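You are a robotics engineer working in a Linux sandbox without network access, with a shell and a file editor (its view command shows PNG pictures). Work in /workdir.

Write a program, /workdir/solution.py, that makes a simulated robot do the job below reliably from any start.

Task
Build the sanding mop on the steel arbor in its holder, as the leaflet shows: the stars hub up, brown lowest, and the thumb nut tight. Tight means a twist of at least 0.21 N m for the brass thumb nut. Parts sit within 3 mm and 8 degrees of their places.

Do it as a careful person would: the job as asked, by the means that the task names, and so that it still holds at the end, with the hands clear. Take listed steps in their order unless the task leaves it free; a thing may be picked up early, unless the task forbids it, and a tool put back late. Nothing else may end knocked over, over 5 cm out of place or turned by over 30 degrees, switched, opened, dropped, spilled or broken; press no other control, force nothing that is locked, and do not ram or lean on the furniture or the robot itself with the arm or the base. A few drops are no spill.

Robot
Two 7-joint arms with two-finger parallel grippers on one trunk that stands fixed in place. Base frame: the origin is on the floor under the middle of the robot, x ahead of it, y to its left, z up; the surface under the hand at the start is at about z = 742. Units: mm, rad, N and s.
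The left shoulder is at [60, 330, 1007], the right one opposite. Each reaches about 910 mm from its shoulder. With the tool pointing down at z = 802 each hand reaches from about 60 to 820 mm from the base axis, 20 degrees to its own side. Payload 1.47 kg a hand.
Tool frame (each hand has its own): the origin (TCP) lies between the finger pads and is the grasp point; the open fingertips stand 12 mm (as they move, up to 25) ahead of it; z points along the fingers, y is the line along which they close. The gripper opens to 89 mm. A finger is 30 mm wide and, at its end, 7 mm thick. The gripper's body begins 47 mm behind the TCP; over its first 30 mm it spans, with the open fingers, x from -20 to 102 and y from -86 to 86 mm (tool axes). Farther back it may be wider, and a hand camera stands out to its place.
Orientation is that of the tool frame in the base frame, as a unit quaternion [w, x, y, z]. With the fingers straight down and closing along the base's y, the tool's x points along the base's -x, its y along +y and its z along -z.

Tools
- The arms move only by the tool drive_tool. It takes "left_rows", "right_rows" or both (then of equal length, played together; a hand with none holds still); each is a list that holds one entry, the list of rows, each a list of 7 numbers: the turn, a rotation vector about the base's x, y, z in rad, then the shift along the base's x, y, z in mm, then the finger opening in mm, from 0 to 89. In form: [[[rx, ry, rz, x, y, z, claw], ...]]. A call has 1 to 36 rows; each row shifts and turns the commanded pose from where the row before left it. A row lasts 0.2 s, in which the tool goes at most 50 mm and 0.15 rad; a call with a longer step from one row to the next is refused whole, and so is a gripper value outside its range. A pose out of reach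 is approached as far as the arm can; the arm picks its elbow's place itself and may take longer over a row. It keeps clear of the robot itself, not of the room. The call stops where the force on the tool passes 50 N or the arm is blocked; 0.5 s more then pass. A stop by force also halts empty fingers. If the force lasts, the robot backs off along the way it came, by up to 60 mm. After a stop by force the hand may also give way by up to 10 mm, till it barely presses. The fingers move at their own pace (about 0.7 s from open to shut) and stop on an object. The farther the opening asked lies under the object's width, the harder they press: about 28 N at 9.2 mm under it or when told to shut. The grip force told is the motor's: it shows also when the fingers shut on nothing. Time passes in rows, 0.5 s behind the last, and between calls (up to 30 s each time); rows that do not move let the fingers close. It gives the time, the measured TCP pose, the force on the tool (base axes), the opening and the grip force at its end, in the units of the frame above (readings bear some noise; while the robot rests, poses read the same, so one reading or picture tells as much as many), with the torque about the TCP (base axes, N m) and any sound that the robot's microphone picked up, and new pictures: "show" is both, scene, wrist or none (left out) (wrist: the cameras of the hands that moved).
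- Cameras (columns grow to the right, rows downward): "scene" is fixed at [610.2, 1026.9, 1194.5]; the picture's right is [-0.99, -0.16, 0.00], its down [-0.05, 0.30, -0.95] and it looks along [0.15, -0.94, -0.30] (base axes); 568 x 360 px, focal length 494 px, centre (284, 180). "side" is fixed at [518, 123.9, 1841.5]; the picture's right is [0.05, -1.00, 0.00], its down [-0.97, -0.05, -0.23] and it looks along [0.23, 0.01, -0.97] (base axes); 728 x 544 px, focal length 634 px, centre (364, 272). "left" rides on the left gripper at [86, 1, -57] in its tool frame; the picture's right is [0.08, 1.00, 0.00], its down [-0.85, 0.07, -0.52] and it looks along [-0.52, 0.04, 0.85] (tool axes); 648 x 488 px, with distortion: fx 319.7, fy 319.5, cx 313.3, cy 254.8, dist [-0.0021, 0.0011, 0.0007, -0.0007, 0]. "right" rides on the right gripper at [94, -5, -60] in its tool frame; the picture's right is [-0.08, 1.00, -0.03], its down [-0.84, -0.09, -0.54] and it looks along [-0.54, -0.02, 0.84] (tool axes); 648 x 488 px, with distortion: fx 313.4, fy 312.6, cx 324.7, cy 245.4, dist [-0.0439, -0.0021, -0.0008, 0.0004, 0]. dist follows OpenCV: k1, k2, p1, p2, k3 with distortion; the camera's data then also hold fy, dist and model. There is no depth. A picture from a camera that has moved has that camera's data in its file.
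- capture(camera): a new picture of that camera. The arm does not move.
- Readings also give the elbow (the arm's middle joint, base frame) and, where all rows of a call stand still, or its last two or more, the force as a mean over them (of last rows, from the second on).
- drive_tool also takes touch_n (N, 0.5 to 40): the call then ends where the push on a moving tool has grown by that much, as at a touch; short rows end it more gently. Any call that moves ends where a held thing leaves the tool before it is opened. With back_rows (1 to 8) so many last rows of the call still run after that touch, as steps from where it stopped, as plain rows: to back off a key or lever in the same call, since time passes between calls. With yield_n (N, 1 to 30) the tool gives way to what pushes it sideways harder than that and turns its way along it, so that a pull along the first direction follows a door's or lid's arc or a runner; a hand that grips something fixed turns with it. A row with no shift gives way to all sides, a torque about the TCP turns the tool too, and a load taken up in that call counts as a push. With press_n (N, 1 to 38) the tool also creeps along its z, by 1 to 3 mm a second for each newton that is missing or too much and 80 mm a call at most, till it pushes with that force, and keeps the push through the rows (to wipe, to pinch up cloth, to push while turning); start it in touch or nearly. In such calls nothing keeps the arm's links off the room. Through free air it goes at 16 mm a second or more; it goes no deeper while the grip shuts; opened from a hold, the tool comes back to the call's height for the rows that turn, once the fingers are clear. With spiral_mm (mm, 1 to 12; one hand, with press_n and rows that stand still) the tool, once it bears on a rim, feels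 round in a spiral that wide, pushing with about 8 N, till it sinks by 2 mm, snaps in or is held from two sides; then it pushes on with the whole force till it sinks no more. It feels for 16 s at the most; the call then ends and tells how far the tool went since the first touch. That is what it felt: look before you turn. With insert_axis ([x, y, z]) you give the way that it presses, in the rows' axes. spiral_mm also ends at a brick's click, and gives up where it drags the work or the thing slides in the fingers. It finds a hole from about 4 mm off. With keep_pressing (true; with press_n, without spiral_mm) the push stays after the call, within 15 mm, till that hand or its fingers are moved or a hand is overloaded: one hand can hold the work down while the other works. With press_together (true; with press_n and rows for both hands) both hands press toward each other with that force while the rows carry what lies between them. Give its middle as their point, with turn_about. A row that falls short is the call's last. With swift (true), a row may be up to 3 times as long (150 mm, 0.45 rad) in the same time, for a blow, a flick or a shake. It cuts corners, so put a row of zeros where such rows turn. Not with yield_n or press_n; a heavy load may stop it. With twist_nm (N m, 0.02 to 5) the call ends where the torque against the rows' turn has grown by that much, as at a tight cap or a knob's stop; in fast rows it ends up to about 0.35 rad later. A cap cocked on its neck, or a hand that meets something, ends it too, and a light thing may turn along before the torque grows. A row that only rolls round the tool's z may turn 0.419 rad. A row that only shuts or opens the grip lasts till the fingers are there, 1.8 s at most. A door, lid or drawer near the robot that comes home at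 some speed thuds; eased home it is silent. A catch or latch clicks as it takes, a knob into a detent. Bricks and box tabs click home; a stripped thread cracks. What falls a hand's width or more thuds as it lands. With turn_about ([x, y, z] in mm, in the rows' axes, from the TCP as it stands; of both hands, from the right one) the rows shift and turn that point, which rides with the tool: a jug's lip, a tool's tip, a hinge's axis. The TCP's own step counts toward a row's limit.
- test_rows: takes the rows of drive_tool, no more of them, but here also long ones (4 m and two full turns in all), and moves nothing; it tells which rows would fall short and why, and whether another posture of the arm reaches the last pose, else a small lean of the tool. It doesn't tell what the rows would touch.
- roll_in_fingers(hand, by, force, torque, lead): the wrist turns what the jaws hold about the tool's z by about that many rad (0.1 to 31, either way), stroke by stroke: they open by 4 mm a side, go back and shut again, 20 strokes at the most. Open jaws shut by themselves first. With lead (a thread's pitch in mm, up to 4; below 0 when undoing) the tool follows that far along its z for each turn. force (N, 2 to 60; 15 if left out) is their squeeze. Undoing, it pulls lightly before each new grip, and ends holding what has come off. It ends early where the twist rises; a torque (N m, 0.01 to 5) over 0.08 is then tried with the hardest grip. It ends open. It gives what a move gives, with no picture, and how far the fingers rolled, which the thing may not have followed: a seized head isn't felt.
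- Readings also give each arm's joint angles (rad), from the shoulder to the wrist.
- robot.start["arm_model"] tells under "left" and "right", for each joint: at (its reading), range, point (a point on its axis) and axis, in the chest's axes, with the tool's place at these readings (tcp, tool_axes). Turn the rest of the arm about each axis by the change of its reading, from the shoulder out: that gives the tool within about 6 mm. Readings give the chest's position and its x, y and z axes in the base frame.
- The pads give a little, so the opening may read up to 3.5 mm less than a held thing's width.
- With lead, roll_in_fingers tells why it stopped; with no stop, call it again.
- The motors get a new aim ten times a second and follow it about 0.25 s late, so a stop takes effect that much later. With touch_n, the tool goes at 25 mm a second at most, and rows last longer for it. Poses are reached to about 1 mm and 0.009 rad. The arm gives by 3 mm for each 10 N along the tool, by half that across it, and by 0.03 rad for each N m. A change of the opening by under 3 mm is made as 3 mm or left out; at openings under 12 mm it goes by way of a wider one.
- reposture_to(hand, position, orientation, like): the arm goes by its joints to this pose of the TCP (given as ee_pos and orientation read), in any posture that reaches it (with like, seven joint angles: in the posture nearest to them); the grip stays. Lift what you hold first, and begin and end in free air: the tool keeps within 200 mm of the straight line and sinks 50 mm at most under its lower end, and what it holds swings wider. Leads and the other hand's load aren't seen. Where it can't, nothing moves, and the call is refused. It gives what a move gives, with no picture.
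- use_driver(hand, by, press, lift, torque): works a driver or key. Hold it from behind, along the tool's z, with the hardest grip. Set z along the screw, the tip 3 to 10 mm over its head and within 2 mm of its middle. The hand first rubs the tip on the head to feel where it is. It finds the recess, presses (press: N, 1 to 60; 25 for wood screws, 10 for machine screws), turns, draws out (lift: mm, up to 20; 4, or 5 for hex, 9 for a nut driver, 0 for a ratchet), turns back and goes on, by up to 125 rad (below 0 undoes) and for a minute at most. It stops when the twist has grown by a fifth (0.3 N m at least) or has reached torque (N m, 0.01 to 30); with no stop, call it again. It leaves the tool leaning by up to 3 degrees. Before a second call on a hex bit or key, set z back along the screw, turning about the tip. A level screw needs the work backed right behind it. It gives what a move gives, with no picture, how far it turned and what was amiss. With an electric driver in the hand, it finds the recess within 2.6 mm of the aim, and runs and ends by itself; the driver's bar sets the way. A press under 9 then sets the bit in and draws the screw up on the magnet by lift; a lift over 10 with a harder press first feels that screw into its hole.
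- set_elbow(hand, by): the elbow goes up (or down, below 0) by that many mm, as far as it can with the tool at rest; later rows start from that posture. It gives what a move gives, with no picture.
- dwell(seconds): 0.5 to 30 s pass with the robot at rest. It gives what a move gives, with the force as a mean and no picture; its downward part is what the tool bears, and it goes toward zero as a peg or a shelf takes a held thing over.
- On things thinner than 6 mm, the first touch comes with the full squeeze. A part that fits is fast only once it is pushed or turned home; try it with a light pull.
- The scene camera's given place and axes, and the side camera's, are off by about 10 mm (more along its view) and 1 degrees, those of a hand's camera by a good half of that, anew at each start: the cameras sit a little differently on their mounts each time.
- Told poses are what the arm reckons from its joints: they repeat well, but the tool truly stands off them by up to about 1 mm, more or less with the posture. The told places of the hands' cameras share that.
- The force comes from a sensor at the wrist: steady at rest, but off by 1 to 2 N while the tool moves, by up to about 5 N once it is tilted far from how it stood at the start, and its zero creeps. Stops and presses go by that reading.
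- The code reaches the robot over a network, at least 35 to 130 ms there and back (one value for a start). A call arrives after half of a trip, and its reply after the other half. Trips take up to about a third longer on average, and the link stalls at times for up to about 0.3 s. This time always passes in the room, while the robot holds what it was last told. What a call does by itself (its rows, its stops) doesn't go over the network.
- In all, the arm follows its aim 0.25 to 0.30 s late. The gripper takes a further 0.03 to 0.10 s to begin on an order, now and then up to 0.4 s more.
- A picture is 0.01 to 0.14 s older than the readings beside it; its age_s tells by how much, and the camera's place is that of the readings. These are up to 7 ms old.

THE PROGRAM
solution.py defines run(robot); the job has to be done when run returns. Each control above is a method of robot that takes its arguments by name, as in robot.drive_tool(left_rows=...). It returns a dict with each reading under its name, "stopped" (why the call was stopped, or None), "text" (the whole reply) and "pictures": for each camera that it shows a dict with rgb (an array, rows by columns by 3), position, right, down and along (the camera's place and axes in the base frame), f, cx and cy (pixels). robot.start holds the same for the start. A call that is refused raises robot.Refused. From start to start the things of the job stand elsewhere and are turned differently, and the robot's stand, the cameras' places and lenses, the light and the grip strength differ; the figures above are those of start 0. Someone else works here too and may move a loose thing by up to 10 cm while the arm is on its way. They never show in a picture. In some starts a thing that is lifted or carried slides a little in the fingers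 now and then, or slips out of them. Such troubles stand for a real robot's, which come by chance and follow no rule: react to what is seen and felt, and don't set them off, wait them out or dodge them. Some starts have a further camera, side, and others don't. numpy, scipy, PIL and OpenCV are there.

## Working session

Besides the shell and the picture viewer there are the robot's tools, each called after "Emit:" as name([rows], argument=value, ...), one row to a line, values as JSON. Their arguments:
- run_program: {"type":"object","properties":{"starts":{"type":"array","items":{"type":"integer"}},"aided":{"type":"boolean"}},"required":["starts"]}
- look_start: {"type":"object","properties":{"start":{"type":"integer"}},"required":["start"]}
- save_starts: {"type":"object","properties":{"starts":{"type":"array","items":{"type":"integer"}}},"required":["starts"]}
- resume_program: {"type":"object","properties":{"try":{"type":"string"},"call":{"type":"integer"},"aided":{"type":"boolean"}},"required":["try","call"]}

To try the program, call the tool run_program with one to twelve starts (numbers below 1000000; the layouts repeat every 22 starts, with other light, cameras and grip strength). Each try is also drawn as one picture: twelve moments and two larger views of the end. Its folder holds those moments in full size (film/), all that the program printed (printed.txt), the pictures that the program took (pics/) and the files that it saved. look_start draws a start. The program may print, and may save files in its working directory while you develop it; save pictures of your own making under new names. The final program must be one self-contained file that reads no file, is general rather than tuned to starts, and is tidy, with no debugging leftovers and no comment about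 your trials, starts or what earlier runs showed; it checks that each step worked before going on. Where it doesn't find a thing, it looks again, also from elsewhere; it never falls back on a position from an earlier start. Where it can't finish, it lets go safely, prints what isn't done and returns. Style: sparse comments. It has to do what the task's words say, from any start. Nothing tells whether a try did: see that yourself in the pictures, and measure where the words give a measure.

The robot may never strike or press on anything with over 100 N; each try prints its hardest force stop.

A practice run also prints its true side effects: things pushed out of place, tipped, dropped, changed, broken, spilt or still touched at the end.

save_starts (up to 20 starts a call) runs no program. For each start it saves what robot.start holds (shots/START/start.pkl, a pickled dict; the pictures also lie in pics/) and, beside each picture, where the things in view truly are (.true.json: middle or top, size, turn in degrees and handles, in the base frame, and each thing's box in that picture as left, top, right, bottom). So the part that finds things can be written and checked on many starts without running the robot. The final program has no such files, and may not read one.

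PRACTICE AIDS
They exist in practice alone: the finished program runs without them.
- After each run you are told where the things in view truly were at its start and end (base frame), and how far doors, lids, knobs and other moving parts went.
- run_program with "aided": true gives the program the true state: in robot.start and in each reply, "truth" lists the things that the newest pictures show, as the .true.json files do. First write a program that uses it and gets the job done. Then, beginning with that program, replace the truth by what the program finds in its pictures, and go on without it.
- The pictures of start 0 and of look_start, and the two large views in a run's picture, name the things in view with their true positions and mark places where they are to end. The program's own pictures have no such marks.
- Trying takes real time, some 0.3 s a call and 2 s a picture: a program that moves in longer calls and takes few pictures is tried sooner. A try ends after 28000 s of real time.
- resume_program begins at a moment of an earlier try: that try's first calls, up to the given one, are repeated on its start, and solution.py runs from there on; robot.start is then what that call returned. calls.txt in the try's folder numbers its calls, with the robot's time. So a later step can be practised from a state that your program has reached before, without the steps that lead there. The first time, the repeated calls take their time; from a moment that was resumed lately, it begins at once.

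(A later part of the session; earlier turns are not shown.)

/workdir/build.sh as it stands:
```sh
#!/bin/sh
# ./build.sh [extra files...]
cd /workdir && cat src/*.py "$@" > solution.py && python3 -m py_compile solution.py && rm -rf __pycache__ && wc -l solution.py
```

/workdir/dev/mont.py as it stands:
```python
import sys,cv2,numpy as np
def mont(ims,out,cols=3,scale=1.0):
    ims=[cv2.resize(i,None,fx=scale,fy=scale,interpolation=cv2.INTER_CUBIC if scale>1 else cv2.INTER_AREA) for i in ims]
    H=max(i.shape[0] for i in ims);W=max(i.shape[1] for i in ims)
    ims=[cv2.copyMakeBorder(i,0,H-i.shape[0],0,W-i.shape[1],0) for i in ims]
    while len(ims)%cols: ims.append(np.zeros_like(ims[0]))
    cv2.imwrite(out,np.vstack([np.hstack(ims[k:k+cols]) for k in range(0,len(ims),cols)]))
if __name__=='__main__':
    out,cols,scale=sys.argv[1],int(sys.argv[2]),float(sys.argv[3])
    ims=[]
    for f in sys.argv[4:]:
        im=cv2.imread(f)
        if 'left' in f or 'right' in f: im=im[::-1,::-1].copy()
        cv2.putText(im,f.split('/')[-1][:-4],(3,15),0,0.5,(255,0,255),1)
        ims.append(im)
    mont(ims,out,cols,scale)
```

```bash
cd /workdir; for s in 12 16 3 10; do echo "== $s"; grep -e HUG -e '> seize' runs/032_start$s/log.txt | grep -v 'l0.00 s0' | cut -c1-60; done; grep -v -e '  T ' -e capture -e '= note' -e true_cam runs/032_start16/log.txt | grep -B5 -A3 '!! seize' | cut -c1-190
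```

```text
== 12
HUG failed the fingers didn't get a true hold of the nut
  > seize G(left r2.88 l-0.15 s0 room6.6) Lie([590.2 352.7 7
HUG spacer [  7. -63.]
HUG failed the flange slipped out of the fingers
   > seize G(left r0.00 l0.42 s0 room99.0) Lie([768.6 664.7 
   > seize G(left r1.68 l0.95 s0 room4.7) Lie([665.8 301.5 7
   > seize G(left r1.44 l-0.30 s0 room4.1) Lie([643.8 434.8 
== 16
HUG flange [-61. -15.]
HUG nut [-19.  59.]
HUG spacer [ 26. -59.]
   > seize G(left r-1.20 l-0.30 s9 room6.7) Lie([603.2 267.6
   > seize G(left r-2.88 l-0.42 s9 room7.7) Lie([517.6 311.9
   > seize G(left r-2.88 l-0.42 s9 room2.7) Lie([520.8 312.3
   > seize G(left r1.68 l-0.30 s9 room5.4) Lie([559.  386.1 
== 3
HUG nut [-62.   4.]
HUG spacer [ 3. 64.]
HUG flange [-17. -63.]
   > seize G(left r-1.68 l0.95 s0 room6.3) Lie([579.6 343.  
   > seize G(left r1.68 l0.95 s0 room3.7) Lie([561.4 216.5 7
   > seize G(right r-0.96 l0.95 s0 room3.9) Lie([517.  283. 
== 10
HUG flange [-62.   6.]
HUG spacer [-9. 62.]
HUG nut [  2. -59.]
   > seize G(left r0.24 l0.30 s0 room18.8) Lie([711.7 -76.4 
   > seize G(left r-1.20 l0.95 s0 room5.0) Lie([560.  144.7 
   > seize G(left r-2.64 l-0.42 s9 room7.4) Lie([507.9  90.8
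   > seize G(left r-0.96 l-0.30 s9 room2.5) Lie([569.8  23.8
   #200 l 336.9 d [   0.2    0.2 -133.3] c 52 {'touch_n': 6} -> [505.4, 310.1, 809.0] F [0.1, 0.0, 0.4] w 50.8 0.0 j7 -2.0 ex 142 el 20 
   > seize G(left r-2.88 l-0.42 s9 room7.7) Lie([517.6 311.9 738.5] [0. 0. 1.]) 2 (wall 348)
    #202 l 339.6 d [  2.2  -0.2 -40. ] c 52 {'touch_n': 5} -> [507.3, 309.7, 769.5] F [0.0, 0.0, 0.4] w 50.8 0.1 j7 -1.5 ex 183 el 39 
    #203 l 341.1 d [0. 0. 0.] c 28  -> [508.0, 309.7, 772.4] F [-0.9, -0.4, 6.8] w 32.8 18.3 j7 -1.5 ex 181 el 39 
    #204 l 342.5 d [0. 0. 0.] c 52  -> [508.4, 310.0, 772.6] F [0.1, -0.2, 0.4] w 51.7 0.1 j7 -1.5 ex 181 el 38 
    !! seize Again the fingers didn't get a true hold of the flange
> fit 8 (wall 352)
 > take flange (wall 352)
  > retrieve flange [517.56 311.86] (wall 352)
```

```bash
cd /workdir; ./build.sh; awk 'length>120' solution.py; rm -rf /tmp/src_v5; cp -r src /tmp/src_v5; md5sum solution.py
```

```text
1237 solution.py
a93e7b46c6161cb75f5b4e5012221576  solution.py
```

Emit:
run_program(starts=[4022,4023,4024,4025,4026,4027,4028,4029,4030,4031,4032,4033])

```text
start 4022: the program ran to its end; ended at 474 s after 202 calls; force stops 0; side effects: none; picture: runs/033_start4022/film.png
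truly, at the start (base frame, mm): metal flange middle [625.0, -10.0, 739.0], turned -44.0 degrees; brown sanding star middle [401.0, -34.0, 741.0], turned -73.0 degrees; wooden spacer middle [515.0, -30.0, 739.0], turned -107.0 degrees; red sanding star middle [680.0, 360.0, 741.0], turned 16.0 degrees; wooden spacer middle [712.0, 224.0, 739.0], turned 88.0 degrees; orange sanding star middle [615.0, -195.0, 741.0], turned -41.0 degrees; wooden spacer middle [679.0, 91.0, 739.0], turned 66.0 degrees; yellow sanding star middle [421.0, 356.0, 741.0], turned 171.0 degrees; metal flange middle [515.0, 254.0, 739.0], turned 9.0 degrees; brass thumb nut middle [562.0, 170.0, 740.0], turned 88.0 degrees; steel arbor middle [586.0, 83.0, 815.0], turned -89.0 degrees
truly, at the end (base frame, mm): metal flange middle [586.0, 84.0, 782.0], turned -24.0 degrees; brown sanding star middle [586.0, 84.0, 794.0], turned -50.0 degrees; wooden spacer middle [586.0, 84.0, 827.0], turned -67.0 degrees; red sanding star middle [586.0, 84.0, 816.0], turned -10.0 degrees; wooden spacer middle [586.0, 84.0, 849.0], turned 132.0 degrees; orange sanding star middle [586.0, 84.0, 838.0], turned 5.0 degrees; wooden spacer middle [586.0, 84.0, 805.0], turned 54.0 degrees; yellow sanding star middle [586.0, 84.0, 859.0], turned 141.0 degrees; metal flange middle [586.0, 84.0, 871.0], turned -7.0 degrees; brass thumb nut middle [586.0, 84.0, 882.0], turned 35.0 degrees
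Trying again: the nut wasn't where it had been seen.
The mop is built and its nut is tight.

start 4023: the program ran to its end; ended at 454 s after 200 calls; force stops 0; side effects: none; picture: runs/033_start4023/film.png
truly, at the start (base frame, mm): metal flange middle [551.0, 117.0, 751.0], turned 172.0 degrees; brown sanding star middle [437.0, 14.0, 753.0], turned 16.0 degrees; wooden spacer middle [483.0, 282.0, 751.0], turned -21.0 degrees; red sanding star middle [707.0, -70.0, 753.0], turned -31.0 degrees; wooden spacer middle [569.0, 401.0, 751.0], turned 107.0 degrees; orange sanding star middle [715.0, 381.0, 753.0], turned 159.0 degrees; wooden spacer middle [753.0, 289.0, 751.0], turned 0.0 degrees; yellow sanding star middle [662.0, 507.0, 753.0], turned 93.0 degrees; metal flange middle [736.0, 125.0, 751.0], turned 139.0 degrees; brass thumb nut middle [602.0, 154.0, 752.0], turned 58.0 degrees; steel arbor middle [636.0, 263.0, 827.0], turned -99.0 degrees
truly, at the end (base frame, mm): metal flange middle [637.0, 263.0, 794.0], turned 176.0 degrees; brown sanding star middle [636.0, 263.0, 806.0], turned 47.0 degrees; wooden spacer middle [636.0, 263.0, 860.0], turned -63.0 degrees; red sanding star middle [636.0, 264.0, 828.0], turned 65.0 degrees; wooden spacer middle [636.0, 264.0, 839.0], turned 95.0 degrees; orange sanding star middle [637.0, 264.0, 850.0], turned 147.0 degrees; wooden spacer middle [636.0, 263.0, 817.0], turned -28.0 degrees; yellow sanding star middle [637.0, 263.0, 871.0], turned 69.0 degrees; metal flange middle [637.0, 264.0, 883.0], turned -156.0 degrees; brass thumb nut middle [637.0, 263.0, 894.0], turned 103.0 degrees; steel arbor middle [637.0, 263.0, 827.0], turned -99.0 degrees
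The mop is built and its nut is tight.

start 4024: the program ran to its end; ended at 530 s after 236 calls; force stops 0; side effects: none; picture: runs/033_start4024/film.png
truly, at the start (base frame, mm): metal flange middle [401.0, 351.0, 751.0], turned -148.0 degrees; brown sanding star middle [642.0, 658.0, 752.0], turned 114.0 degrees; wooden spacer middle [448.0, 475.0, 750.0], turned 42.0 degrees; red sanding star middle [439.0, 207.0, 752.0], turned 173.0 degrees; wooden spacer middle [743.0, 173.0, 750.0], turned 43.0 degrees; orange sanding star middle [475.0, 668.0, 752.0], turned 108.0 degrees; wooden spacer middle [693.0, 377.0, 750.0], turned 9.0 degrees; yellow sanding star middle [500.0, 57.0, 752.0], turned -35.0 degrees; metal flange middle [678.0, 304.0, 751.0], turned 69.0 degrees; brass thumb nut middle [678.0, 453.0, 752.0], turned -6.0 degrees; steel arbor middle [575.0, 326.0, 827.0], turned -84.0 degrees
truly, at the end (base frame, mm): metal flange middle [575.0, 326.0, 883.0], turned -152.0 degrees; brown sanding star middle [575.0, 326.0, 805.0], turned 81.0 degrees; wooden spacer middle [575.0, 326.0, 838.0], turned 19.0 degrees; red sanding star middle [575.0, 326.0, 827.0], turned -164.0 degrees; wooden spacer middle [575.0, 326.0, 860.0], turned -132.0 degrees; orange sanding star middle [576.0, 326.0, 849.0], turned 74.0 degrees; wooden spacer middle [575.0, 326.0, 816.0], turned -144.0 degrees; yellow sanding star middle [575.0, 326.0, 871.0], turned -4.0 degrees; metal flange middle [575.0, 326.0, 794.0], turned 108.0 degrees; brass thumb nut middle [575.0, 326.0, 894.0], turned -77.0 degrees; steel arbor middle [575.0, 326.0, 827.0], turned -83.0 degrees
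Trying again: the orange star slipped out of the fingers.
Trying again: the spacer slipped out of the fingers.
The mop is built and its nut is tight.

start 4025: the program ran to its end; ended at 470 s after 201 calls; force stops 0; side effects: none; picture: runs/033_start4025/film.png
truly, at the start (base frame, mm): metal flange middle [427.0, 368.0, 751.0], turned 16.0 degrees; brown sanding star middle [496.0, 106.0, 753.0], turned 60.0 degrees; wooden spacer middle [698.0, 522.0, 751.0], turned 149.0 degrees; red sanding star middle [687.0, 659.0, 753.0], turned 13.0 degrees; wooden spacer middle [646.0, 497.0, 751.0], turned 100.0 degrees; orange sanding star middle [622.0, 173.0, 753.0], turned -102.0 degrees; wooden spacer middle [674.0, 318.0, 751.0], turned -98.0 degrees; yellow sanding star middle [383.0, 596.0, 753.0], turned 31.0 degrees; metal flange middle [539.0, 274.0, 751.0], turned -18.0 degrees; brass thumb nut middle [779.0, 59.0, 752.0], turned 39.0 degrees; steel arbor middle [596.0, 381.0, 827.0], turned -86.0 degrees
truly, at the end (base frame, mm): metal flange middle [596.0, 381.0, 883.0], turned -14.0 degrees; brown sanding star middle [596.0, 381.0, 806.0], turned 92.0 degrees; wooden spacer middle [596.0, 381.0, 861.0], turned 93.0 degrees; red sanding star middle [596.0, 381.0, 828.0], turned -12.0 degrees; wooden spacer middle [596.0, 381.0, 839.0], turned 78.0 degrees; orange sanding star middle [596.0, 381.0, 850.0], turned -84.0 degrees; wooden spacer middle [596.0, 381.0, 817.0], turned -91.0 degrees; yellow sanding star middle [596.0, 381.0, 872.0], turned -6.0 degrees; metal flange middle [596.0, 381.0, 794.0], turned -41.0 degrees; brass thumb nut middle [596.0, 381.0, 894.0], turned 77.0 degrees; steel arbor middle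 [596.0, 381.0, 827.0], turned -89.0 degrees
The mop is built and its nut is tight.

start 4026: the program ran to its end; ended at 589 s after 273 calls; force stops 0; side effects: none; picture: runs/033_start4026/film.png
truly, at the start (base frame, mm): metal flange middle [549.0, -57.0, 743.0], turned -136.0 degrees; brown sanding star middle [723.0, 51.0, 745.0], turned 119.0 degrees; wooden spacer middle [514.0, 80.0, 743.0], turned 129.0 degrees; red sanding star middle [575.0, 475.0, 745.0], turned -15.0 degrees; wooden spacer middle [409.0, 104.0, 743.0], turned -9.0 degrees; orange sanding star middle [698.0, 331.0, 745.0], turned 80.0 degrees; wooden spacer middle [377.0, 187.0, 743.0], turned -80.0 degrees; yellow sanding star middle [527.0, 311.0, 745.0], turned 8.0 degrees; metal flange middle [807.0, -94.0, 743.0], turned 39.0 degrees; brass thumb nut middle [705.0, 131.0, 744.0], turned -7.0 degrees; steel arbor middle [607.0, 174.0, 819.0], turned -80.0 degrees
truly, at the end (base frame, mm): metal flange middle [607.0, 174.0, 786.0], turned -96.0 degrees; brown sanding star middle [607.0, 174.0, 798.0], turned 123.0 degrees; wooden spacer middle [607.0, 175.0, 809.0], turned 125.0 degrees; red sanding star middle [607.0, 174.0, 820.0], turned -45.0 degrees; wooden spacer middle [607.0, 174.0, 831.0], turned 7.0 degrees; orange sanding star middle [607.0, 174.0, 842.0], turned 8.0 degrees; wooden spacer middle [607.0, 174.0, 853.0], turned -72.0 degrees; yellow sanding star middle [607.0, 174.0, 863.0], turned -5.0 degrees; metal flange middle [607.0, 174.0, 875.0], turned 18.0 degrees; brass thumb nut middle [607.0, 174.0, 886.0], turned -8.0 degrees; steel arbor middle [607.0, 174.0, 819.0], turned -81.0 degrees
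Trying again: the flange slipped out of the fingers.
Trying again: the flange slipped out of the fingers.
Trying again: the red star slid in the fingers.
The mop is built and its nut is tight.

start 4027: the program ran to its end; ended at 532 s after 231 calls; force stops 0; side effects: none; picture: runs/033_start4027/film.png
truly, at the start (base frame, mm): metal flange middle [533.0, 106.0, 739.0], turned -158.0 degrees; brown sanding star middle [814.0, 578.0, 741.0], turned 49.0 degrees; wooden spacer middle [674.0, 444.0, 739.0], turned -54.0 degrees; red sanding star middle [510.0, 263.0, 741.0], turned -32.0 degrees; wooden spacer middle [674.0, -12.0, 739.0], turned -126.0 degrees; orange sanding star middle [758.0, 353.0, 741.0], turned -159.0 degrees; wooden spacer middle [692.0, 47.0, 739.0], turned 0.0 degrees; yellow sanding star middle [612.0, 563.0, 741.0], turned 123.0 degrees; metal flange middle [711.0, 119.0, 739.0], turned 26.0 degrees; brass thumb nut middle [544.0, 351.0, 740.0], turned 10.0 degrees; steel arbor middle [677.0, 251.0, 815.0], turned -100.0 degrees
truly, at the end (base frame, mm): metal flange middle [677.0, 250.0, 871.0], turned -139.0 degrees; brown sanding star middle [677.0, 250.0, 794.0], turned 75.0 degrees; wooden spacer middle [678.0, 251.0, 805.0], turned -75.0 degrees; red sanding star middle [678.0, 251.0, 816.0], turned -31.0 degrees; wooden spacer middle [677.0, 251.0, 849.0], turned -106.0 degrees; orange sanding star middle [677.0, 250.0, 838.0], turned -172.0 degrees; wooden spacer middle [677.0, 251.0, 827.0], turned 67.0 degrees; yellow sanding star middle [678.0, 250.0, 860.0], turned 92.0 degrees; metal flange middle [677.0, 250.0, 782.0], turned 73.0 degrees; brass thumb nut middle [677.0, 250.0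, 882.0], turned 4.0 degrees; steel arbor middle [677.0, 250.0, 815.0], turned -102.0 degrees
Trying again: the flange slipped out of the fingers.
Trying again: the nut slipped out of the fingers.
The mop is built and its nut is tight.

start 4028: the program ran to its end; ended at 491 s after 202 calls; force stops 0; side effects: none; picture: runs/033_start4028/film.png
truly, at the start (base frame, mm): metal flange middle [456.0, 453.0, 751.0], turned 11.0 degrees; brown sanding star middle [380.0, 569.0, 752.0], turned -165.0 degrees; wooden spacer middle [688.0, 406.0, 750.0], turned -74.0 degrees; red sanding star middle [676.0, 526.0, 752.0], turned -78.0 degrees; wooden spacer middle [449.0, 138.0, 750.0], turned 51.0 degrees; orange sanding star middle [425.0, 249.0, 752.0], turned 52.0 degrees; wooden spacer middle [582.0, 546.0, 750.0], turned 119.0 degrees; yellow sanding star middle [532.0, 109.0, 752.0], turned -77.0 degrees; metal flange middle [671.0, 259.0, 751.0], turned -73.0 degrees; brass thumb nut middle [572.0, 405.0, 752.0], turned 167.0 degrees; steel arbor middle [560.0, 307.0, 827.0], turned -91.0 degrees
truly, at the end (base frame, mm): metal flange middle [560.0, 307.0, 883.0], turned -12.0 degrees; brown sanding star middle [559.0, 307.0, 805.0], turned 158.0 degrees; wooden spacer middle [559.0, 307.0, 816.0], turned -110.0 degrees; red sanding star middle [560.0, 307.0, 827.0], turned -108.0 degrees; wooden spacer middle [560.0, 307.0, 838.0], turned 69.0 degrees; orange sanding star middle [560.0, 307.0, 849.0], turned 59.0 degrees; wooden spacer middle [559.0, 307.0, 860.0], turned 90.0 degrees; yellow sanding star middle [560.0, 307.0, 871.0], turned -57.0 degrees; metal flange middle [559.0, 307.0, 794.0], turned -22.0 degrees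; brass thumb nut middle [560.0, 307.0, 894.0], turned 82.0 degrees; steel arbor middle [560.0, 307.0, 827.0], turned -94.0 degrees
The mop is built and its nut is tight.

start 4029: the program ran to its end; ended at 450 s after 191 calls; force stops 0; side effects: none; picture: runs/033_start4029/film.png
truly, at the start (base frame, mm): metal flange middle [564.0, 28.0, 737.0], turned 162.0 degrees; brown sanding star middle [500.0, 525.0, 739.0], turned -25.0 degrees; wooden spacer middle [419.0, 319.0, 737.0], turned -101.0 degrees; red sanding star middle [661.0, 624.0, 739.0], turned 138.0 degrees; wooden spacer middle [616.0, 469.0, 737.0], turned 77.0 degrees; orange sanding star middle [447.0, 87.0, 739.0], turned -82.0 degrees; wooden spacer middle [648.0, 387.0, 737.0], turned -75.0 degrees; yellow sanding star middle [627.0, 138.0, 739.0], turned 28.0 degrees; metal flange middle [425.0, 431.0, 737.0], turned 137.0 degrees; brass thumb nut middle [472.0, 213.0, 738.0], turned -29.0 degrees; steel arbor middle [578.0, 280.0, 813.0], turned -91.0 degrees
truly, at the end (base frame, mm): metal flange middle [578.0, 281.0, 780.0], turned -169.0 degrees; brown sanding star middle [578.0, 281.0, 792.0], turned -48.0 degrees; wooden spacer middle [578.0, 280.0, 825.0], turned -118.0 degrees; red sanding star middle [578.0, 280.0, 814.0], turned 104.0 degrees; wooden spacer middle [578.0, 280.0, 847.0], turned 58.0 degrees; orange sanding star middle [578.0, 280.0, 836.0], turned -55.0 degrees; wooden spacer middle [578.0, 280.0, 803.0], turned -80.0 degrees; yellow sanding star middle [578.0, 280.0, 858.0], turned 41.0 degrees; metal flange middle [578.0, 280.0, 869.0], turned 104.0 degrees; brass thumb nut middle [578.0, 280.0, 880.0], turned -29.0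 degrees; steel arbor middle [578.0, 280.0, 813.0], turned -90.0 degrees
Trying again: the flange wasn't where it had been seen.
The mop is built and its nut is tight.

start 4030: the program ran to its end; ended at 612 s after 281 calls; force stops 0; side effects: none; picture: runs/033_start4030/film.png
truly, at the start (base frame, mm): metal flange middle [497.0, 172.0, 736.0], turned -105.0 degrees; brown sanding star middle [482.0, 317.0, 737.0], turned 147.0 degrees; wooden spacer middle [699.0, 75.0, 735.0], turned -74.0 degrees; red sanding star middle [374.0, 25.0, 737.0], turned 10.0 degrees; wooden spacer middle [526.0, -50.0, 735.0], turned 0.0 degrees; orange sanding star middle [671.0, 289.0, 737.0], turned 17.0 degrees; wooden spacer middle [647.0, 146.0, 735.0], turned -93.0 degrees; yellow sanding star middle [572.0, -195.0, 737.0], turned 48.0 degrees; metal flange middle [560.0, 179.0, 736.0], turned -98.0 degrees; brass thumb nut middle [660.0, -44.0, 737.0], turned 28.0 degrees; steel arbor middle [584.0, 79.0, 812.0], turned -88.0 degrees
truly, at the end (base frame, mm): metal flange middle [583.0, 79.0, 779.0], turned -107.0 degrees; brown sanding star middle [583.0, 79.0, 790.0], turned 123.0 degrees; wooden spacer middle [583.0, 79.0, 823.0], turned -88.0 degrees; red sanding star middle [583.0, 79.0, 812.0], turned -11.0 degrees; wooden spacer middle [584.0, 79.0, 845.0], turned 17.0 degrees; orange sanding star middle [584.0, 79.0, 834.0], turned -5.0 degrees; wooden spacer middle [583.0, 79.0, 801.0], turned -141.0 degrees; yellow sanding star middle [584.0, 79.0, 856.0], turned 81.0 degrees; metal flange middle [584.0, 79.0, 868.0], turned -78.0 degrees; brass thumb nut middle [584.0, 79.0, 879.0], turned 26.0 degrees
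Trying again: the flange slipped out of the fingers.
Trying again: the flange slipped out of the fingers.
Trying again: the fingers didn't get a true hold of the flange.
Trying again: the red star slipped out of the fingers.
Trying again: the spacer slipped out of the fingers.
The mop is built and its nut is tight.

start 4031: the program ran to its end; ended at 443 s after 190 calls; force stops 0; side effects: none; picture: runs/033_start4031/film.png
truly, at the start (base frame, mm): metal flange middle [672.0, 433.0, 754.0], turned 29.0 degrees; brown sanding star middle [691.0, 28.0, 755.0], turned 0.0 degrees; wooden spacer middle [316.0, 158.0, 753.0], turned -145.0 degrees; red sanding star middle [569.0, -48.0, 755.0], turned 59.0 degrees; wooden spacer middle [473.0, 181.0, 753.0], turned -149.0 degrees; orange sanding star middle [701.0, 534.0, 755.0], turned 138.0 degrees; wooden spacer middle [585.0, 163.0, 753.0], turned 106.0 degrees; yellow sanding star middle [446.0, 387.0, 755.0], turned 141.0 degrees; metal flange middle [457.0, 261.0, 754.0], turned -51.0 degrees; brass thumb nut middle [720.0, 312.0, 755.0], turned 151.0 degrees; steel arbor middle [575.0, 260.0, 830.0], turned -88.0 degrees
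truly, at the end (base frame, mm): metal flange middle [576.0, 260.0, 886.0], turned -17.0 degrees; brown sanding star middle [575.0, 260.0, 808.0], turned 16.0 degrees; wooden spacer middle [576.0, 260.0, 863.0], turned -119.0 degrees; red sanding star middle [575.0, 260.0, 830.0], turned 89.0 degrees; wooden spacer middle [575.0, 260.0, 841.0], turned -139.0 degrees; orange sanding star middle [576.0, 260.0, 852.0], turned 112.0 degrees; wooden spacer middle [575.0, 260.0, 819.0], turned 169.0 degrees; yellow sanding star middle [576.0, 260.0, 874.0], turned 125.0 degrees; metal flange middle [575.0, 260.0, 797.0], turned -28.0 degrees; brass thumb nut middle [576.0, 260.0, 897.0], turned -42.0 degrees; steel arbor middle [576.0, 260.0, 830.0], turned -89.0 degrees
The mop is built and its nut is tight.

start 4032: the program ran to its end; ended at 473 s after 201 calls; force stops 0; side effects: none; picture: runs/033_start4032/film.png
truly, at the start (base frame, mm): metal flange middle [688.0, 438.0, 737.0], turned -42.0 degrees; brown sanding star middle [640.0, 568.0, 738.0], turned 151.0 degrees; wooden spacer middle [439.0, 461.0, 736.0], turned 45.0 degrees; red sanding star middle [702.0, 240.0, 738.0], turned -109.0 degrees; wooden spacer middle [523.0, 517.0, 736.0], turned 93.0 degrees; orange sanding star middle [543.0, 691.0, 738.0], turned 35.0 degrees; wooden spacer middle [372.0, 463.0, 736.0], turned 82.0 degrees; yellow sanding star middle [348.0, 206.0, 738.0], turned 116.0 degrees; metal flange middle [507.0, 262.0, 737.0], turned 15.0 degrees; brass thumb nut middle [564.0, 322.0, 738.0], turned 62.0 degrees; steel arbor middle [578.0, 412.0, 813.0], turned -80.0 degrees
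truly, at the end (base frame, mm): metal flange middle [578.0, 413.0, 780.0], turned 173.0 degrees; brown sanding star middle [578.0, 412.0, 791.0], turned 116.0 degrees; wooden spacer middle [578.0, 412.0, 824.0], turned 10.0 degrees; red sanding star middle [578.0, 412.0, 813.0], turned -94.0 degrees; wooden spacer middle [578.0, 412.0, 802.0], turned 22.0 degrees; orange sanding star middle [578.0, 412.0, 835.0], turned 8.0 degrees; wooden spacer middle [578.0, 412.0, 846.0], turned 68.0 degrees; yellow sanding star middle [578.0, 412.0, 857.0], turned 146.0 degrees; metal flange middle [578.0, 412.0, 869.0], turned 32.0 degrees; brass thumb nut middle [578.0, 412.0, 880.0], turned 135.0 degrees; steel arbor middle [578.0, 412.0, 813.0], turned -80.0 degrees
The mop is built and its nut is tight.

start 4033: the program ran to its end; ended at 528 s after 227 calls; force stops 0; side effects: none; picture: runs/033_start4033/film.png
truly, at the start (base frame, mm): metal flange middle [492.0, 186.0, 753.0], turned -101.0 degrees; brown sanding star middle [533.0, 324.0, 755.0], turned 129.0 degrees; wooden spacer middle [604.0, 215.0, 753.0], turned 0.0 degrees; red sanding star middle [508.0, -76.0, 755.0], turned -99.0 degrees; wooden spacer middle [630.0, -212.0, 753.0], turned 107.0 degrees; orange sanding star middle [684.0, -114.0, 755.0], turned -74.0 degrees; wooden spacer middle [582.0, -18.0, 753.0], turned 156.0 degrees; yellow sanding star middle [716.0, 400.0, 755.0], turned 100.0 degrees; metal flange middle [666.0, 13.0, 753.0], turned -34.0 degrees; brass thumb nut middle [670.0, 190.0, 754.0], turned -43.0 degrees; steel arbor middle [559.0, 81.0, 829.0], turned -90.0 degrees
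truly, at the end (base frame, mm): metal flange middle [559.0, 81.0, 796.0], turned -106.0 degrees; brown sanding star middle [559.0, 81.0, 808.0], turned 104.0 degrees; wooden spacer middle [559.0, 81.0, 841.0], turned -17.0 degrees; red sanding star middle [559.0, 81.0, 830.0], turned -87.0 degrees; wooden spacer middle [559.0, 81.0, 863.0], turned 175.0 degrees; orange sanding star middle [559.0, 81.0, 852.0], turned -27.0 degrees; wooden spacer middle [559.0, 81.0, 819.0], turned -140.0 degrees; yellow sanding star middle [559.0, 81.0, 874.0], turned 64.0 degrees; metal flange middle [559.0, 81.0, 885.0], turned -15.0 degrees; brass thumb nut middle [559.0, 81.0, 896.0], turned -42.0 degrees
Trying again: the flange slipped out of the fingers.
The mop is built and its nut is tight.
```

Emit:
run_program(starts=[4034,4035,4036,4037,4038,4039,4040,4041,4042,4043])

```text
start 4034: the program ran to its end; ended at 528 s after 225 calls; force stops 0; side effects: none; picture: runs/034_start4034/film.png
truly, at the start (base frame, mm): metal flange middle [453.0, 442.0, 742.0], turned 64.0 degrees; brown sanding star middle [734.0, 547.0, 744.0], turned 111.0 degrees; wooden spacer middle [697.0, 387.0, 742.0], turned -90.0 degrees; red sanding star middle [353.0, 179.0, 744.0], turned -137.0 degrees; wooden spacer middle [694.0, 311.0, 742.0], turned 66.0 degrees; orange sanding star middle [669.0, 87.0, 744.0], turned 152.0 degrees; wooden spacer middle [647.0, 254.0, 742.0], turned -33.0 degrees; yellow sanding star middle [541.0, 146.0, 744.0], turned -118.0 degrees; metal flange middle [429.0, 151.0, 742.0], turned -73.0 degrees; brass thumb nut middle [359.0, 301.0, 743.0], turned 155.0 degrees; steel arbor middle [580.0, 294.0, 818.0], turned -92.0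 degrees
truly, at the end (base frame, mm): metal flange middle [580.0, 293.0, 785.0], turned 37.0 degrees; brown sanding star middle [580.0, 293.0, 797.0], turned 67.0 degrees; wooden spacer middle [580.0, 293.0, 852.0], turned -139.0 degrees; red sanding star middle [579.0, 293.0, 819.0], turned -109.0 degrees; wooden spacer middle [580.0, 294.0, 830.0], turned 22.0 degrees; orange sanding star middle [580.0, 293.0, 841.0], turned 170.0 degrees; wooden spacer middle [580.0, 293.0, 808.0], turned -19.0 degrees; yellow sanding star middle [580.0, 293.0, 863.0], turned -106.0 degrees; metal flange middle [580.0, 293.0, 874.0], turned -50.0 degrees; brass thumb nut middle [580.0, 293.0, 885.0], turned 137.0 degrees; steel arbor middle [580.0, 293.0, 818.0], turned -93.0 degrees
Trying again: the spacer slid in the fingers.
Trying again: the spacer slipped out of the fingers.
Trying again: the flange slipped out of the fingers.
The mop is built and its nut is tight.

start 4035: the program ran to its end; ended at 512 s after 222 calls; force stops 0; side effects: none; picture: runs/034_start4035/film.png
truly, at the start (base frame, mm): metal flange middle [591.0, 428.0, 742.0], turned -33.0 degrees; brown sanding star middle [452.0, 154.0, 744.0], turned 139.0 degrees; wooden spacer middle [606.0, 130.0, 742.0], turned 176.0 degrees; red sanding star middle [789.0, 480.0, 744.0], turned -73.0 degrees; wooden spacer middle [701.0, 256.0, 742.0], turned 101.0 degrees; orange sanding star middle [742.0, 140.0, 744.0], turned 53.0 degrees; wooden spacer middle [497.0, 536.0, 742.0], turned -101.0 degrees; yellow sanding star middle [592.0, 607.0, 744.0], turned 174.0 degrees; metal flange middle [773.0, 390.0, 742.0], turned 109.0 degrees; brass thumb nut middle [587.0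, 214.0, 743.0], turned 135.0 degrees; steel arbor middle [630.0, 316.0, 818.0], turned -95.0 degrees
truly, at the end (base frame, mm): metal flange middle [630.0, 316.0, 785.0], turned -8.0 degrees; brown sanding star middle [630.0, 316.0, 797.0], turned 163.0 degrees; wooden spacer middle [630.0, 316.0, 830.0], turned -167.0 degrees; red sanding star middle [630.0, 316.0, 819.0], turned -88.0 degrees; wooden spacer middle [630.0, 316.0, 808.0], turned 118.0 degrees; orange sanding star middle [630.0, 316.0, 841.0], turned 119.0 degrees; wooden spacer middle [630.0, 316.0, 852.0], turned 133.0 degrees; yellow sanding star middle [631.0, 316.0, 862.0], turned 143.0 degrees; metal flange middle [630.0, 316.0, 874.0], turned 72.0 degrees; brass thumb nut middle [630.0, 316.0, 885.0], turned -159.0 degrees; steel arbor middle [630.0, 316.0, 818.0], turned -97.0 degrees
The mop is built and its nut is tight.

start 4036: the program ran to its end; ended at 480 s after 202 calls; force stops 0; side effects: none; picture: runs/034_start4036/film.png
truly, at the start (base frame, mm): metal flange middle [598.0, 204.0, 755.0], turned 100.0 degrees; brown sanding star middle [646.0, 438.0, 756.0], turned 20.0 degrees; wooden spacer middle [422.0, 145.0, 754.0], turned 146.0 degrees; red sanding star middle [403.0, 370.0, 756.0], turned -178.0 degrees; wooden spacer middle [709.0, -25.0, 754.0], turned -47.0 degrees; orange sanding star middle [557.0, -80.0, 756.0], turned 15.0 degrees; wooden spacer middle [369.0, 69.0, 754.0], turned 131.0 degrees; yellow sanding star middle [687.0, 73.0, 756.0], turned 96.0 degrees; metal flange middle [674.0, 178.0, 755.0], turned -167.0 degrees; brass thumb nut middle [451.0, -6.0, 756.0], turned 25.0 degrees; steel arbor middle [566.0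, 134.0, 831.0], turned -88.0 degrees
truly, at the end (base frame, mm): metal flange middle [566.0, 134.0, 798.0], turned -12.0 degrees; brown sanding star middle [566.0, 134.0, 809.0], turned -9.0 degrees; wooden spacer middle [566.0, 135.0, 820.0], turned 165.0 degrees; red sanding star middle [566.0, 135.0, 831.0], turned 150.0 degrees; wooden spacer middle [566.0, 135.0, 864.0], turned -41.0 degrees; orange sanding star middle [567.0, 134.0, 853.0], turned 30.0 degrees; wooden spacer middle [566.0, 135.0, 842.0], turned 146.0 degrees; yellow sanding star middle [567.0, 134.0, 875.0], turned 136.0 degrees; metal flange middle [566.0, 134.0, 887.0], turned 112.0 degrees; brass thumb nut middle [566.0, 134.0, 898.0], turned 25.0 degrees; steel arbor middle [566.0, 134.0, 831.0], turned -91.0 degrees
The mop is built and its nut is tight.

start 4037: the program ran to its end; ended at 534 s after 240 calls; force stops 0; side effects: none; picture: runs/034_start4037/film.png
truly, at the start (base frame, mm): metal flange middle [709.0, 151.0, 736.0], turned -39.0 degrees; brown sanding star middle [659.0, -231.0, 737.0], turned -22.0 degrees; wooden spacer middle [678.0, -28.0, 735.0], turned 107.0 degrees; red sanding star middle [691.0, 260.0, 737.0], turned 79.0 degrees; wooden spacer middle [559.0, 191.0, 735.0], turned 111.0 degrees; orange sanding star middle [400.0, 258.0, 737.0], turned -33.0 degrees; wooden spacer middle [477.0, 92.0, 735.0], turned -42.0 degrees; yellow sanding star middle [550.0, -93.0, 737.0], turned -100.0 degrees; metal flange middle [656.0, 164.0, 736.0], turned -56.0 degrees; brass thumb nut middle [670.0, -94.0, 737.0], turned 2.0 degrees; steel arbor middle [582.0, 46.0, 812.0], turned -90.0 degrees
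truly, at the end (base frame, mm): metal flange middle [582.0, 46.0, 867.0], turned -123.0 degrees; brown sanding star middle [581.0, 46.0, 790.0], turned -74.0 degrees; wooden spacer middle [582.0, 46.0, 845.0], turned 133.0 degrees; red sanding star middle [581.0, 46.0, 812.0], turned 43.0 degrees; wooden spacer middle [581.0, 46.0, 823.0], turned 96.0 degrees; orange sanding star middle [582.0, 46.0, 834.0], turned -44.0 degrees; wooden spacer middle [581.0, 46.0, 801.0], turned -104.0 degrees; yellow sanding star middle [582.0, 46.0, 856.0], turned -91.0 degrees; metal flange middle [581.0, 46.0, 779.0], turned -105.0 degrees; brass thumb nut middle [582.0, 46.0, 878.0], turned -24.0 degrees
Trying again: the fingers didn't get a true hold of the orange star.
The mop is built and its nut is tight.

start 4038: the program ran to its end; ended at 529 s after 229 calls; force stops 0; side effects: none; picture: runs/034_start4038/film.png
truly, at the start (base frame, mm): metal flange middle [458.0, 355.0, 744.0], turned 109.0 degrees; brown sanding star middle [660.0, 562.0, 746.0], turned -92.0 degrees; wooden spacer middle [590.0, 353.0, 744.0], turned -137.0 degrees; red sanding star middle [698.0, 82.0, 746.0], turned -99.0 degrees; wooden spacer middle [711.0, 258.0, 744.0], turned 157.0 degrees; orange sanding star middle [768.0, 665.0, 746.0], turned -25.0 degrees; wooden spacer middle [523.0, 480.0, 744.0], turned -111.0 degrees; yellow sanding star middle [397.0, 263.0, 746.0], turned -99.0 degrees; metal flange middle [707.0, 450.0, 744.0], turned 103.0 degrees; brass thumb nut middle [592.0, 216.0, 745.0], turned 107.0 degrees
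truly, at the end (base frame, mm): metal flange middle [659.0, 365.0, 876.0], turned 107.0 degrees; brown sanding star middle [658.0, 365.0, 799.0], turned -107.0 degrees; wooden spacer middle [659.0, 365.0, 832.0], turned 56.0 degrees; red sanding star middle [659.0, 365.0, 821.0], turned -75.0 degrees; wooden spacer middle [659.0, 365.0, 810.0], turned -164.0 degrees; orange sanding star middle [659.0, 365.0, 843.0], turned 10.0 degrees; wooden spacer middle [659.0, 365.0, 854.0], turned -129.0 degrees; yellow sanding star middle [659.0, 365.0, 865.0], turned -86.0 degrees; metal flange middle [658.0, 365.0, 787.0], turned 43.0 degrees; brass thumb nut middle [658.0, 365.0, 887.0], turned 99.0 degrees; steel arbor middle [658.0, 365.0, 820.0], turned -92.0 degrees
Trying again: the flange slipped out of the fingers.
The mop is built and its nut is tight.

start 4039: the program ran to its end; ended at 469 s after 205 calls; force stops 0; side effects: none; picture: runs/034_start4039/film.png
truly, at the start (base frame, mm): metal flange middle [516.0, 365.0, 746.0], turned -146.0 degrees; brown sanding star middle [688.0, 524.0, 748.0], turned -35.0 degrees; wooden spacer middle [386.0, 275.0, 746.0], turned 8.0 degrees; red sanding star middle [556.0, 516.0, 748.0], turned 105.0 degrees; wooden spacer middle [665.0, 340.0, 746.0], turned -89.0 degrees; orange sanding star middle [594.0, 102.0, 748.0], turned 52.0 degrees; wooden spacer middle [723.0, 395.0, 746.0], turned 15.0 degrees; yellow sanding star middle [441.0, 104.0, 748.0], turned 51.0 degrees; metal flange middle [462.0, 218.0, 746.0], turned -17.0 degrees; brass thumb nut middle [664.0, 198.0, 747.0], turned 126.0 degrees; steel arbor middle [572.0, 299.0, 822.0], turned -90.0 degrees
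truly, at the end (base frame, mm): metal flange middle [571.0, 299.0, 789.0], turned 100.0 degrees; brown sanding star middle [571.0, 299.0, 801.0], turned -52.0 degrees; wooden spacer middle [571.0, 299.0, 834.0], turned 13.0 degrees; red sanding star middle [571.0, 299.0, 823.0], turned 80.0 degrees; wooden spacer middle [571.0, 299.0, 812.0], turned -136.0 degrees; orange sanding star middle [572.0, 299.0, 845.0], turned 72.0 degrees; wooden spacer middle [571.0, 299.0, 856.0], turned -135.0 degrees; yellow sanding star middle [571.0, 299.0, 866.0], turned 78.0 degrees; metal flange middle [571.0, 299.0, 878.0], turned -5.0 degrees; brass thumb nut middle [571.0, 299.0, 889.0], turned 125.0 degrees; steel arbor middle [571.0, 299.0, 822.0], turned -90.0 degrees
Trying again: the spacer slipped out of the fingers.
The mop is built and its nut is tight.

start 4040: the program ran to its end; ended at 436 s after 262 calls; force stops 0; side effects: none; picture: runs/034_start4040/film.png
truly, at the start (base frame, mm): metal flange middle [601.0, 408.0, 751.0], turned 10.0 degrees; brown sanding star middle [585.0, 46.0, 753.0], turned -149.0 degrees; wooden spacer middle [657.0, 141.0, 751.0], turned 140.0 degrees; red sanding star middle [793.0, 557.0, 753.0], turned -157.0 degrees; wooden spacer middle [731.0, 366.0, 751.0], turned 131.0 degrees; orange sanding star middle [488.0, 258.0, 753.0], turned 63.0 degrees; wooden spacer middle [493.0, 481.0, 751.0], turned -141.0 degrees; yellow sanding star middle [530.0, 572.0, 753.0], turned -127.0 degrees; metal flange middle [478.0, 395.0, 751.0], turned -61.0 degrees; brass thumb nut middle [483.0, 164.0, 752.0], turned -43.0 degrees; steel arbor middle [629.0, 310.0, 827.0], turned -95.0 degrees
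truly, at the end (base frame, mm): metal flange middle [629.0, 311.0, 794.0], turned -71.0 degrees; brown sanding star middle [629.0, 311.0, 806.0], turned -122.0 degrees; wooden spacer middle [629.0, 311.0, 816.0], turned 170.0 degrees; red sanding star middle [629.0, 310.0, 827.0], turned -137.0 degrees; wooden spacer middle [730.0, 327.0, 765.0], turned 143.0 degrees; orange sanding star middle [629.0, 310.0, 849.0], turned 80.0 degrees; wooden spacer middle [629.0, 310.0, 838.0], turned -163.0 degrees; yellow sanding star middle [530.0, 572.0, 753.0], turned -127.0 degrees; metal flange middle [478.0, 395.0, 751.0], turned -61.0 degrees; brass thumb nut middle [483.0, 164.0, 752.0], turned -43.0 degrees; steel arbor middle [629.0, 310.0, 827.0], turned -95.0 degrees
Trying again: the fingers didn't get a true hold of the spacer.
Trying again: the fingers didn't get a true hold of the spacer.
Trying again: the spacer wasn't where it had been seen.
Trying again: the spacer wasn't where it had been seen.
Trying again: the spacer wasn't where it had been seen.
Trying again: the spacer wasn't where it had been seen.
Not finished: the spacer wasn't found. Not fitted: spacer, yellow star, flange, nut.

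start 4041: the program ran to its end; ended at 470 s after 205 calls; force stops 0; side effects: none; picture: runs/034_start4041/film.png
truly, at the start (base frame, mm): metal flange middle [392.0, 469.0, 741.0], turned -144.0 degrees; brown sanding star middle [480.0, 240.0, 742.0], turned 115.0 degrees; wooden spacer middle [492.0, 592.0, 740.0], turned -130.0 degrees; red sanding star middle [691.0, 209.0, 742.0], turned -157.0 degrees; wooden spacer middle [572.0, 516.0, 740.0], turned 96.0 degrees; orange sanding star middle [386.0, 593.0, 742.0], turned -100.0 degrees; wooden spacer middle [570.0, 305.0, 740.0], turned 165.0 degrees; yellow sanding star middle [605.0, 764.0, 742.0], turned 9.0 degrees; metal flange middle [549.0, 623.0, 741.0], turned -104.0 degrees; brass thumb nut middle [683.0, 449.0, 742.0], turned 147.0 degrees; steel arbor middle [557.0, 444.0, 817.0], turned -81.0 degrees
truly, at the end (base frame, mm): metal flange middle [557.0, 444.0, 784.0], turned -149.0 degrees; brown sanding star middle [557.0, 443.0, 795.0], turned 140.0 degrees; wooden spacer middle [557.0, 444.0, 850.0], turned -150.0 degrees; red sanding star middle [558.0, 444.0, 817.0], turned -124.0 degrees; wooden spacer middle [557.0, 443.0, 806.0], turned 24.0 degrees; orange sanding star middle [557.0, 443.0, 839.0], turned -127.0 degrees; wooden spacer middle [558.0, 444.0, 828.0], turned 177.0 degrees; yellow sanding star middle [557.0, 443.0, 861.0], turned -18.0 degrees; metal flange middle [557.0, 443.0, 873.0], turned -124.0 degrees; brass thumb nut middle [557.0, 444.0, 884.0], turned -170.0 degrees; steel arbor middle [557.0, 444.0, 817.0], turned -82.0 degrees
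Trying again: the nut slid in the fingers.
The mop is built and its nut is tight.

start 4042: the program ran to its end; ended at 576 s after 264 calls; force stops 0; side effects: none; picture: runs/034_start4042/film.png
truly, at the start (base frame, mm): metal flange middle [573.0, 462.0, 750.0], turned -67.0 degrees; brown sanding star middle [507.0, 59.0, 751.0], turned -147.0 degrees; wooden spacer middle [679.0, 335.0, 749.0], turned -173.0 degrees; red sanding star middle [716.0, 199.0, 751.0], turned 44.0 degrees; wooden spacer middle [701.0, 432.0, 749.0], turned -133.0 degrees; orange sanding star middle [645.0, 598.0, 751.0], turned 76.0 degrees; wooden spacer middle [424.0, 380.0, 749.0], turned -61.0 degrees; yellow sanding star middle [472.0, 507.0, 751.0], turned -95.0 degrees; metal flange middle [488.0, 243.0, 750.0], turned -160.0 degrees; brass thumb nut middle [421.0, 254.0, 751.0], turned -141.0 degrees; steel arbor middle [578.0, 327.0, 826.0], turned -83.0 degrees
truly, at the end (base frame, mm): metal flange middle [579.0, 326.0, 882.0], turned -82.0 degrees; brown sanding star middle [578.0, 327.0, 804.0], turned -114.0 degrees; wooden spacer middle [578.0, 327.0, 815.0], turned -168.0 degrees; red sanding star middle [579.0, 326.0, 826.0], turned 107.0 degrees; wooden spacer middle [578.0, 327.0, 837.0], turned 169.0 degrees; orange sanding star middle [579.0, 327.0, 848.0], turned 51.0 degrees; wooden spacer middle [578.0, 326.0, 859.0], turned -70.0 degrees; yellow sanding star middle [579.0, 327.0, 870.0], turned -118.0 degrees; metal flange middle [578.0, 326.0, 793.0], turned 145.0 degrees; brass thumb nut middle [578.0, 327.0, 893.0], turned 3.0 degrees; steel arbor middle [578.0, 327.0, 826.0], turned -82.0 degrees
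Trying again: the fingers met something over the flange.
Trying again: the spacer slipped out of the fingers.
Trying again: the nut slipped out of the fingers.
Trying again: the nut slid in the fingers.
The mop is built and its nut is tight.

start 4043: the program ran to its end; ended at 533 s after 239 calls; force stops 0; side effects: none; picture: runs/034_start4043/film.png
truly, at the start (base frame, mm): metal flange middle [491.0, 175.0, 743.0], turned -24.0 degrees; brown sanding star middle [603.0, 178.0, 745.0], turned -100.0 degrees; wooden spacer middle [683.0, 445.0, 743.0], turned 112.0 degrees; red sanding star middle [617.0, 547.0, 745.0], turned 59.0 degrees; wooden spacer middle [704.0, 59.0, 743.0], turned 78.0 degrees; orange sanding star middle [399.0, 370.0, 745.0], turned -152.0 degrees; wooden spacer middle [478.0, 603.0, 743.0], turned 97.0 degrees; yellow sanding star middle [717.0, 226.0, 745.0], turned 104.0 degrees; metal flange middle [671.0, 353.0, 743.0], turned -68.0 degrees; brass thumb nut middle [473.0, 473.0, 744.0], turned -33.0 degrees; steel arbor middle [581.0, 390.0, 819.0], turned -80.0 degrees
truly, at the end (base frame, mm): metal flange middle [581.0, 391.0, 875.0], turned -2.0 degrees; brown sanding star middle [581.0, 391.0, 798.0], turned -71.0 degrees; wooden spacer middle [581.0, 390.0, 809.0], turned 48.0 degrees; red sanding star middle [581.0, 391.0, 820.0], turned 45.0 degrees; wooden spacer middle [581.0, 391.0, 853.0], turned 113.0 degrees; orange sanding star middle [581.0, 390.0, 842.0], turned -154.0 degrees; wooden spacer middle [581.0, 391.0, 831.0], turned 69.0 degrees; yellow sanding star middle [581.0, 391.0, 864.0], turned 153.0 degrees; metal flange middle [582.0, 390.0, 786.0], turned -21.0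 degrees; brass thumb nut middle [581.0, 391.0, 886.0], turned -68.0 degrees; steel arbor middle [581.0, 391.0, 819.0], turned -81.0 degrees
Trying again: the spacer slipped out of the fingers.
Trying again: the spacer didn't go over the arbor's tip.
Trying again: the flange slipped out of the fingers.
The mop is built and its nut is tight.
```

```bash
cd /workdir; md5sum solution.py; P=runs/034_start4040/pics; ls $P | grep png | sort -n | head -32 | tr '\n' ' '; python3 dev/mont.py /tmp/m.png 5 0.5 $(ls $P/*_left.png | sort -t/ -k4 -n | sed -n '7,21p')
```

```text
a93e7b46c6161cb75f5b4e5012221576  solution.py
000_left.png 000_right.png 000_scene.png 000_side.png 005_left.png 008_left.png 010_left.png 014_left.png 018_left.png 022_left.png 026_left.png 028_left.png 032_left.png 036_left.png 043_left.png 045_left.png 048_left.png 051_left.png 055_left.png 063_left.png 065_left.png 067_left.png 075_left.png 077_left.png 080_left.png 083_left.png 087_left.png 089_left.png 099_left.png 101_left.png 104_left.png 107_left.png 
```

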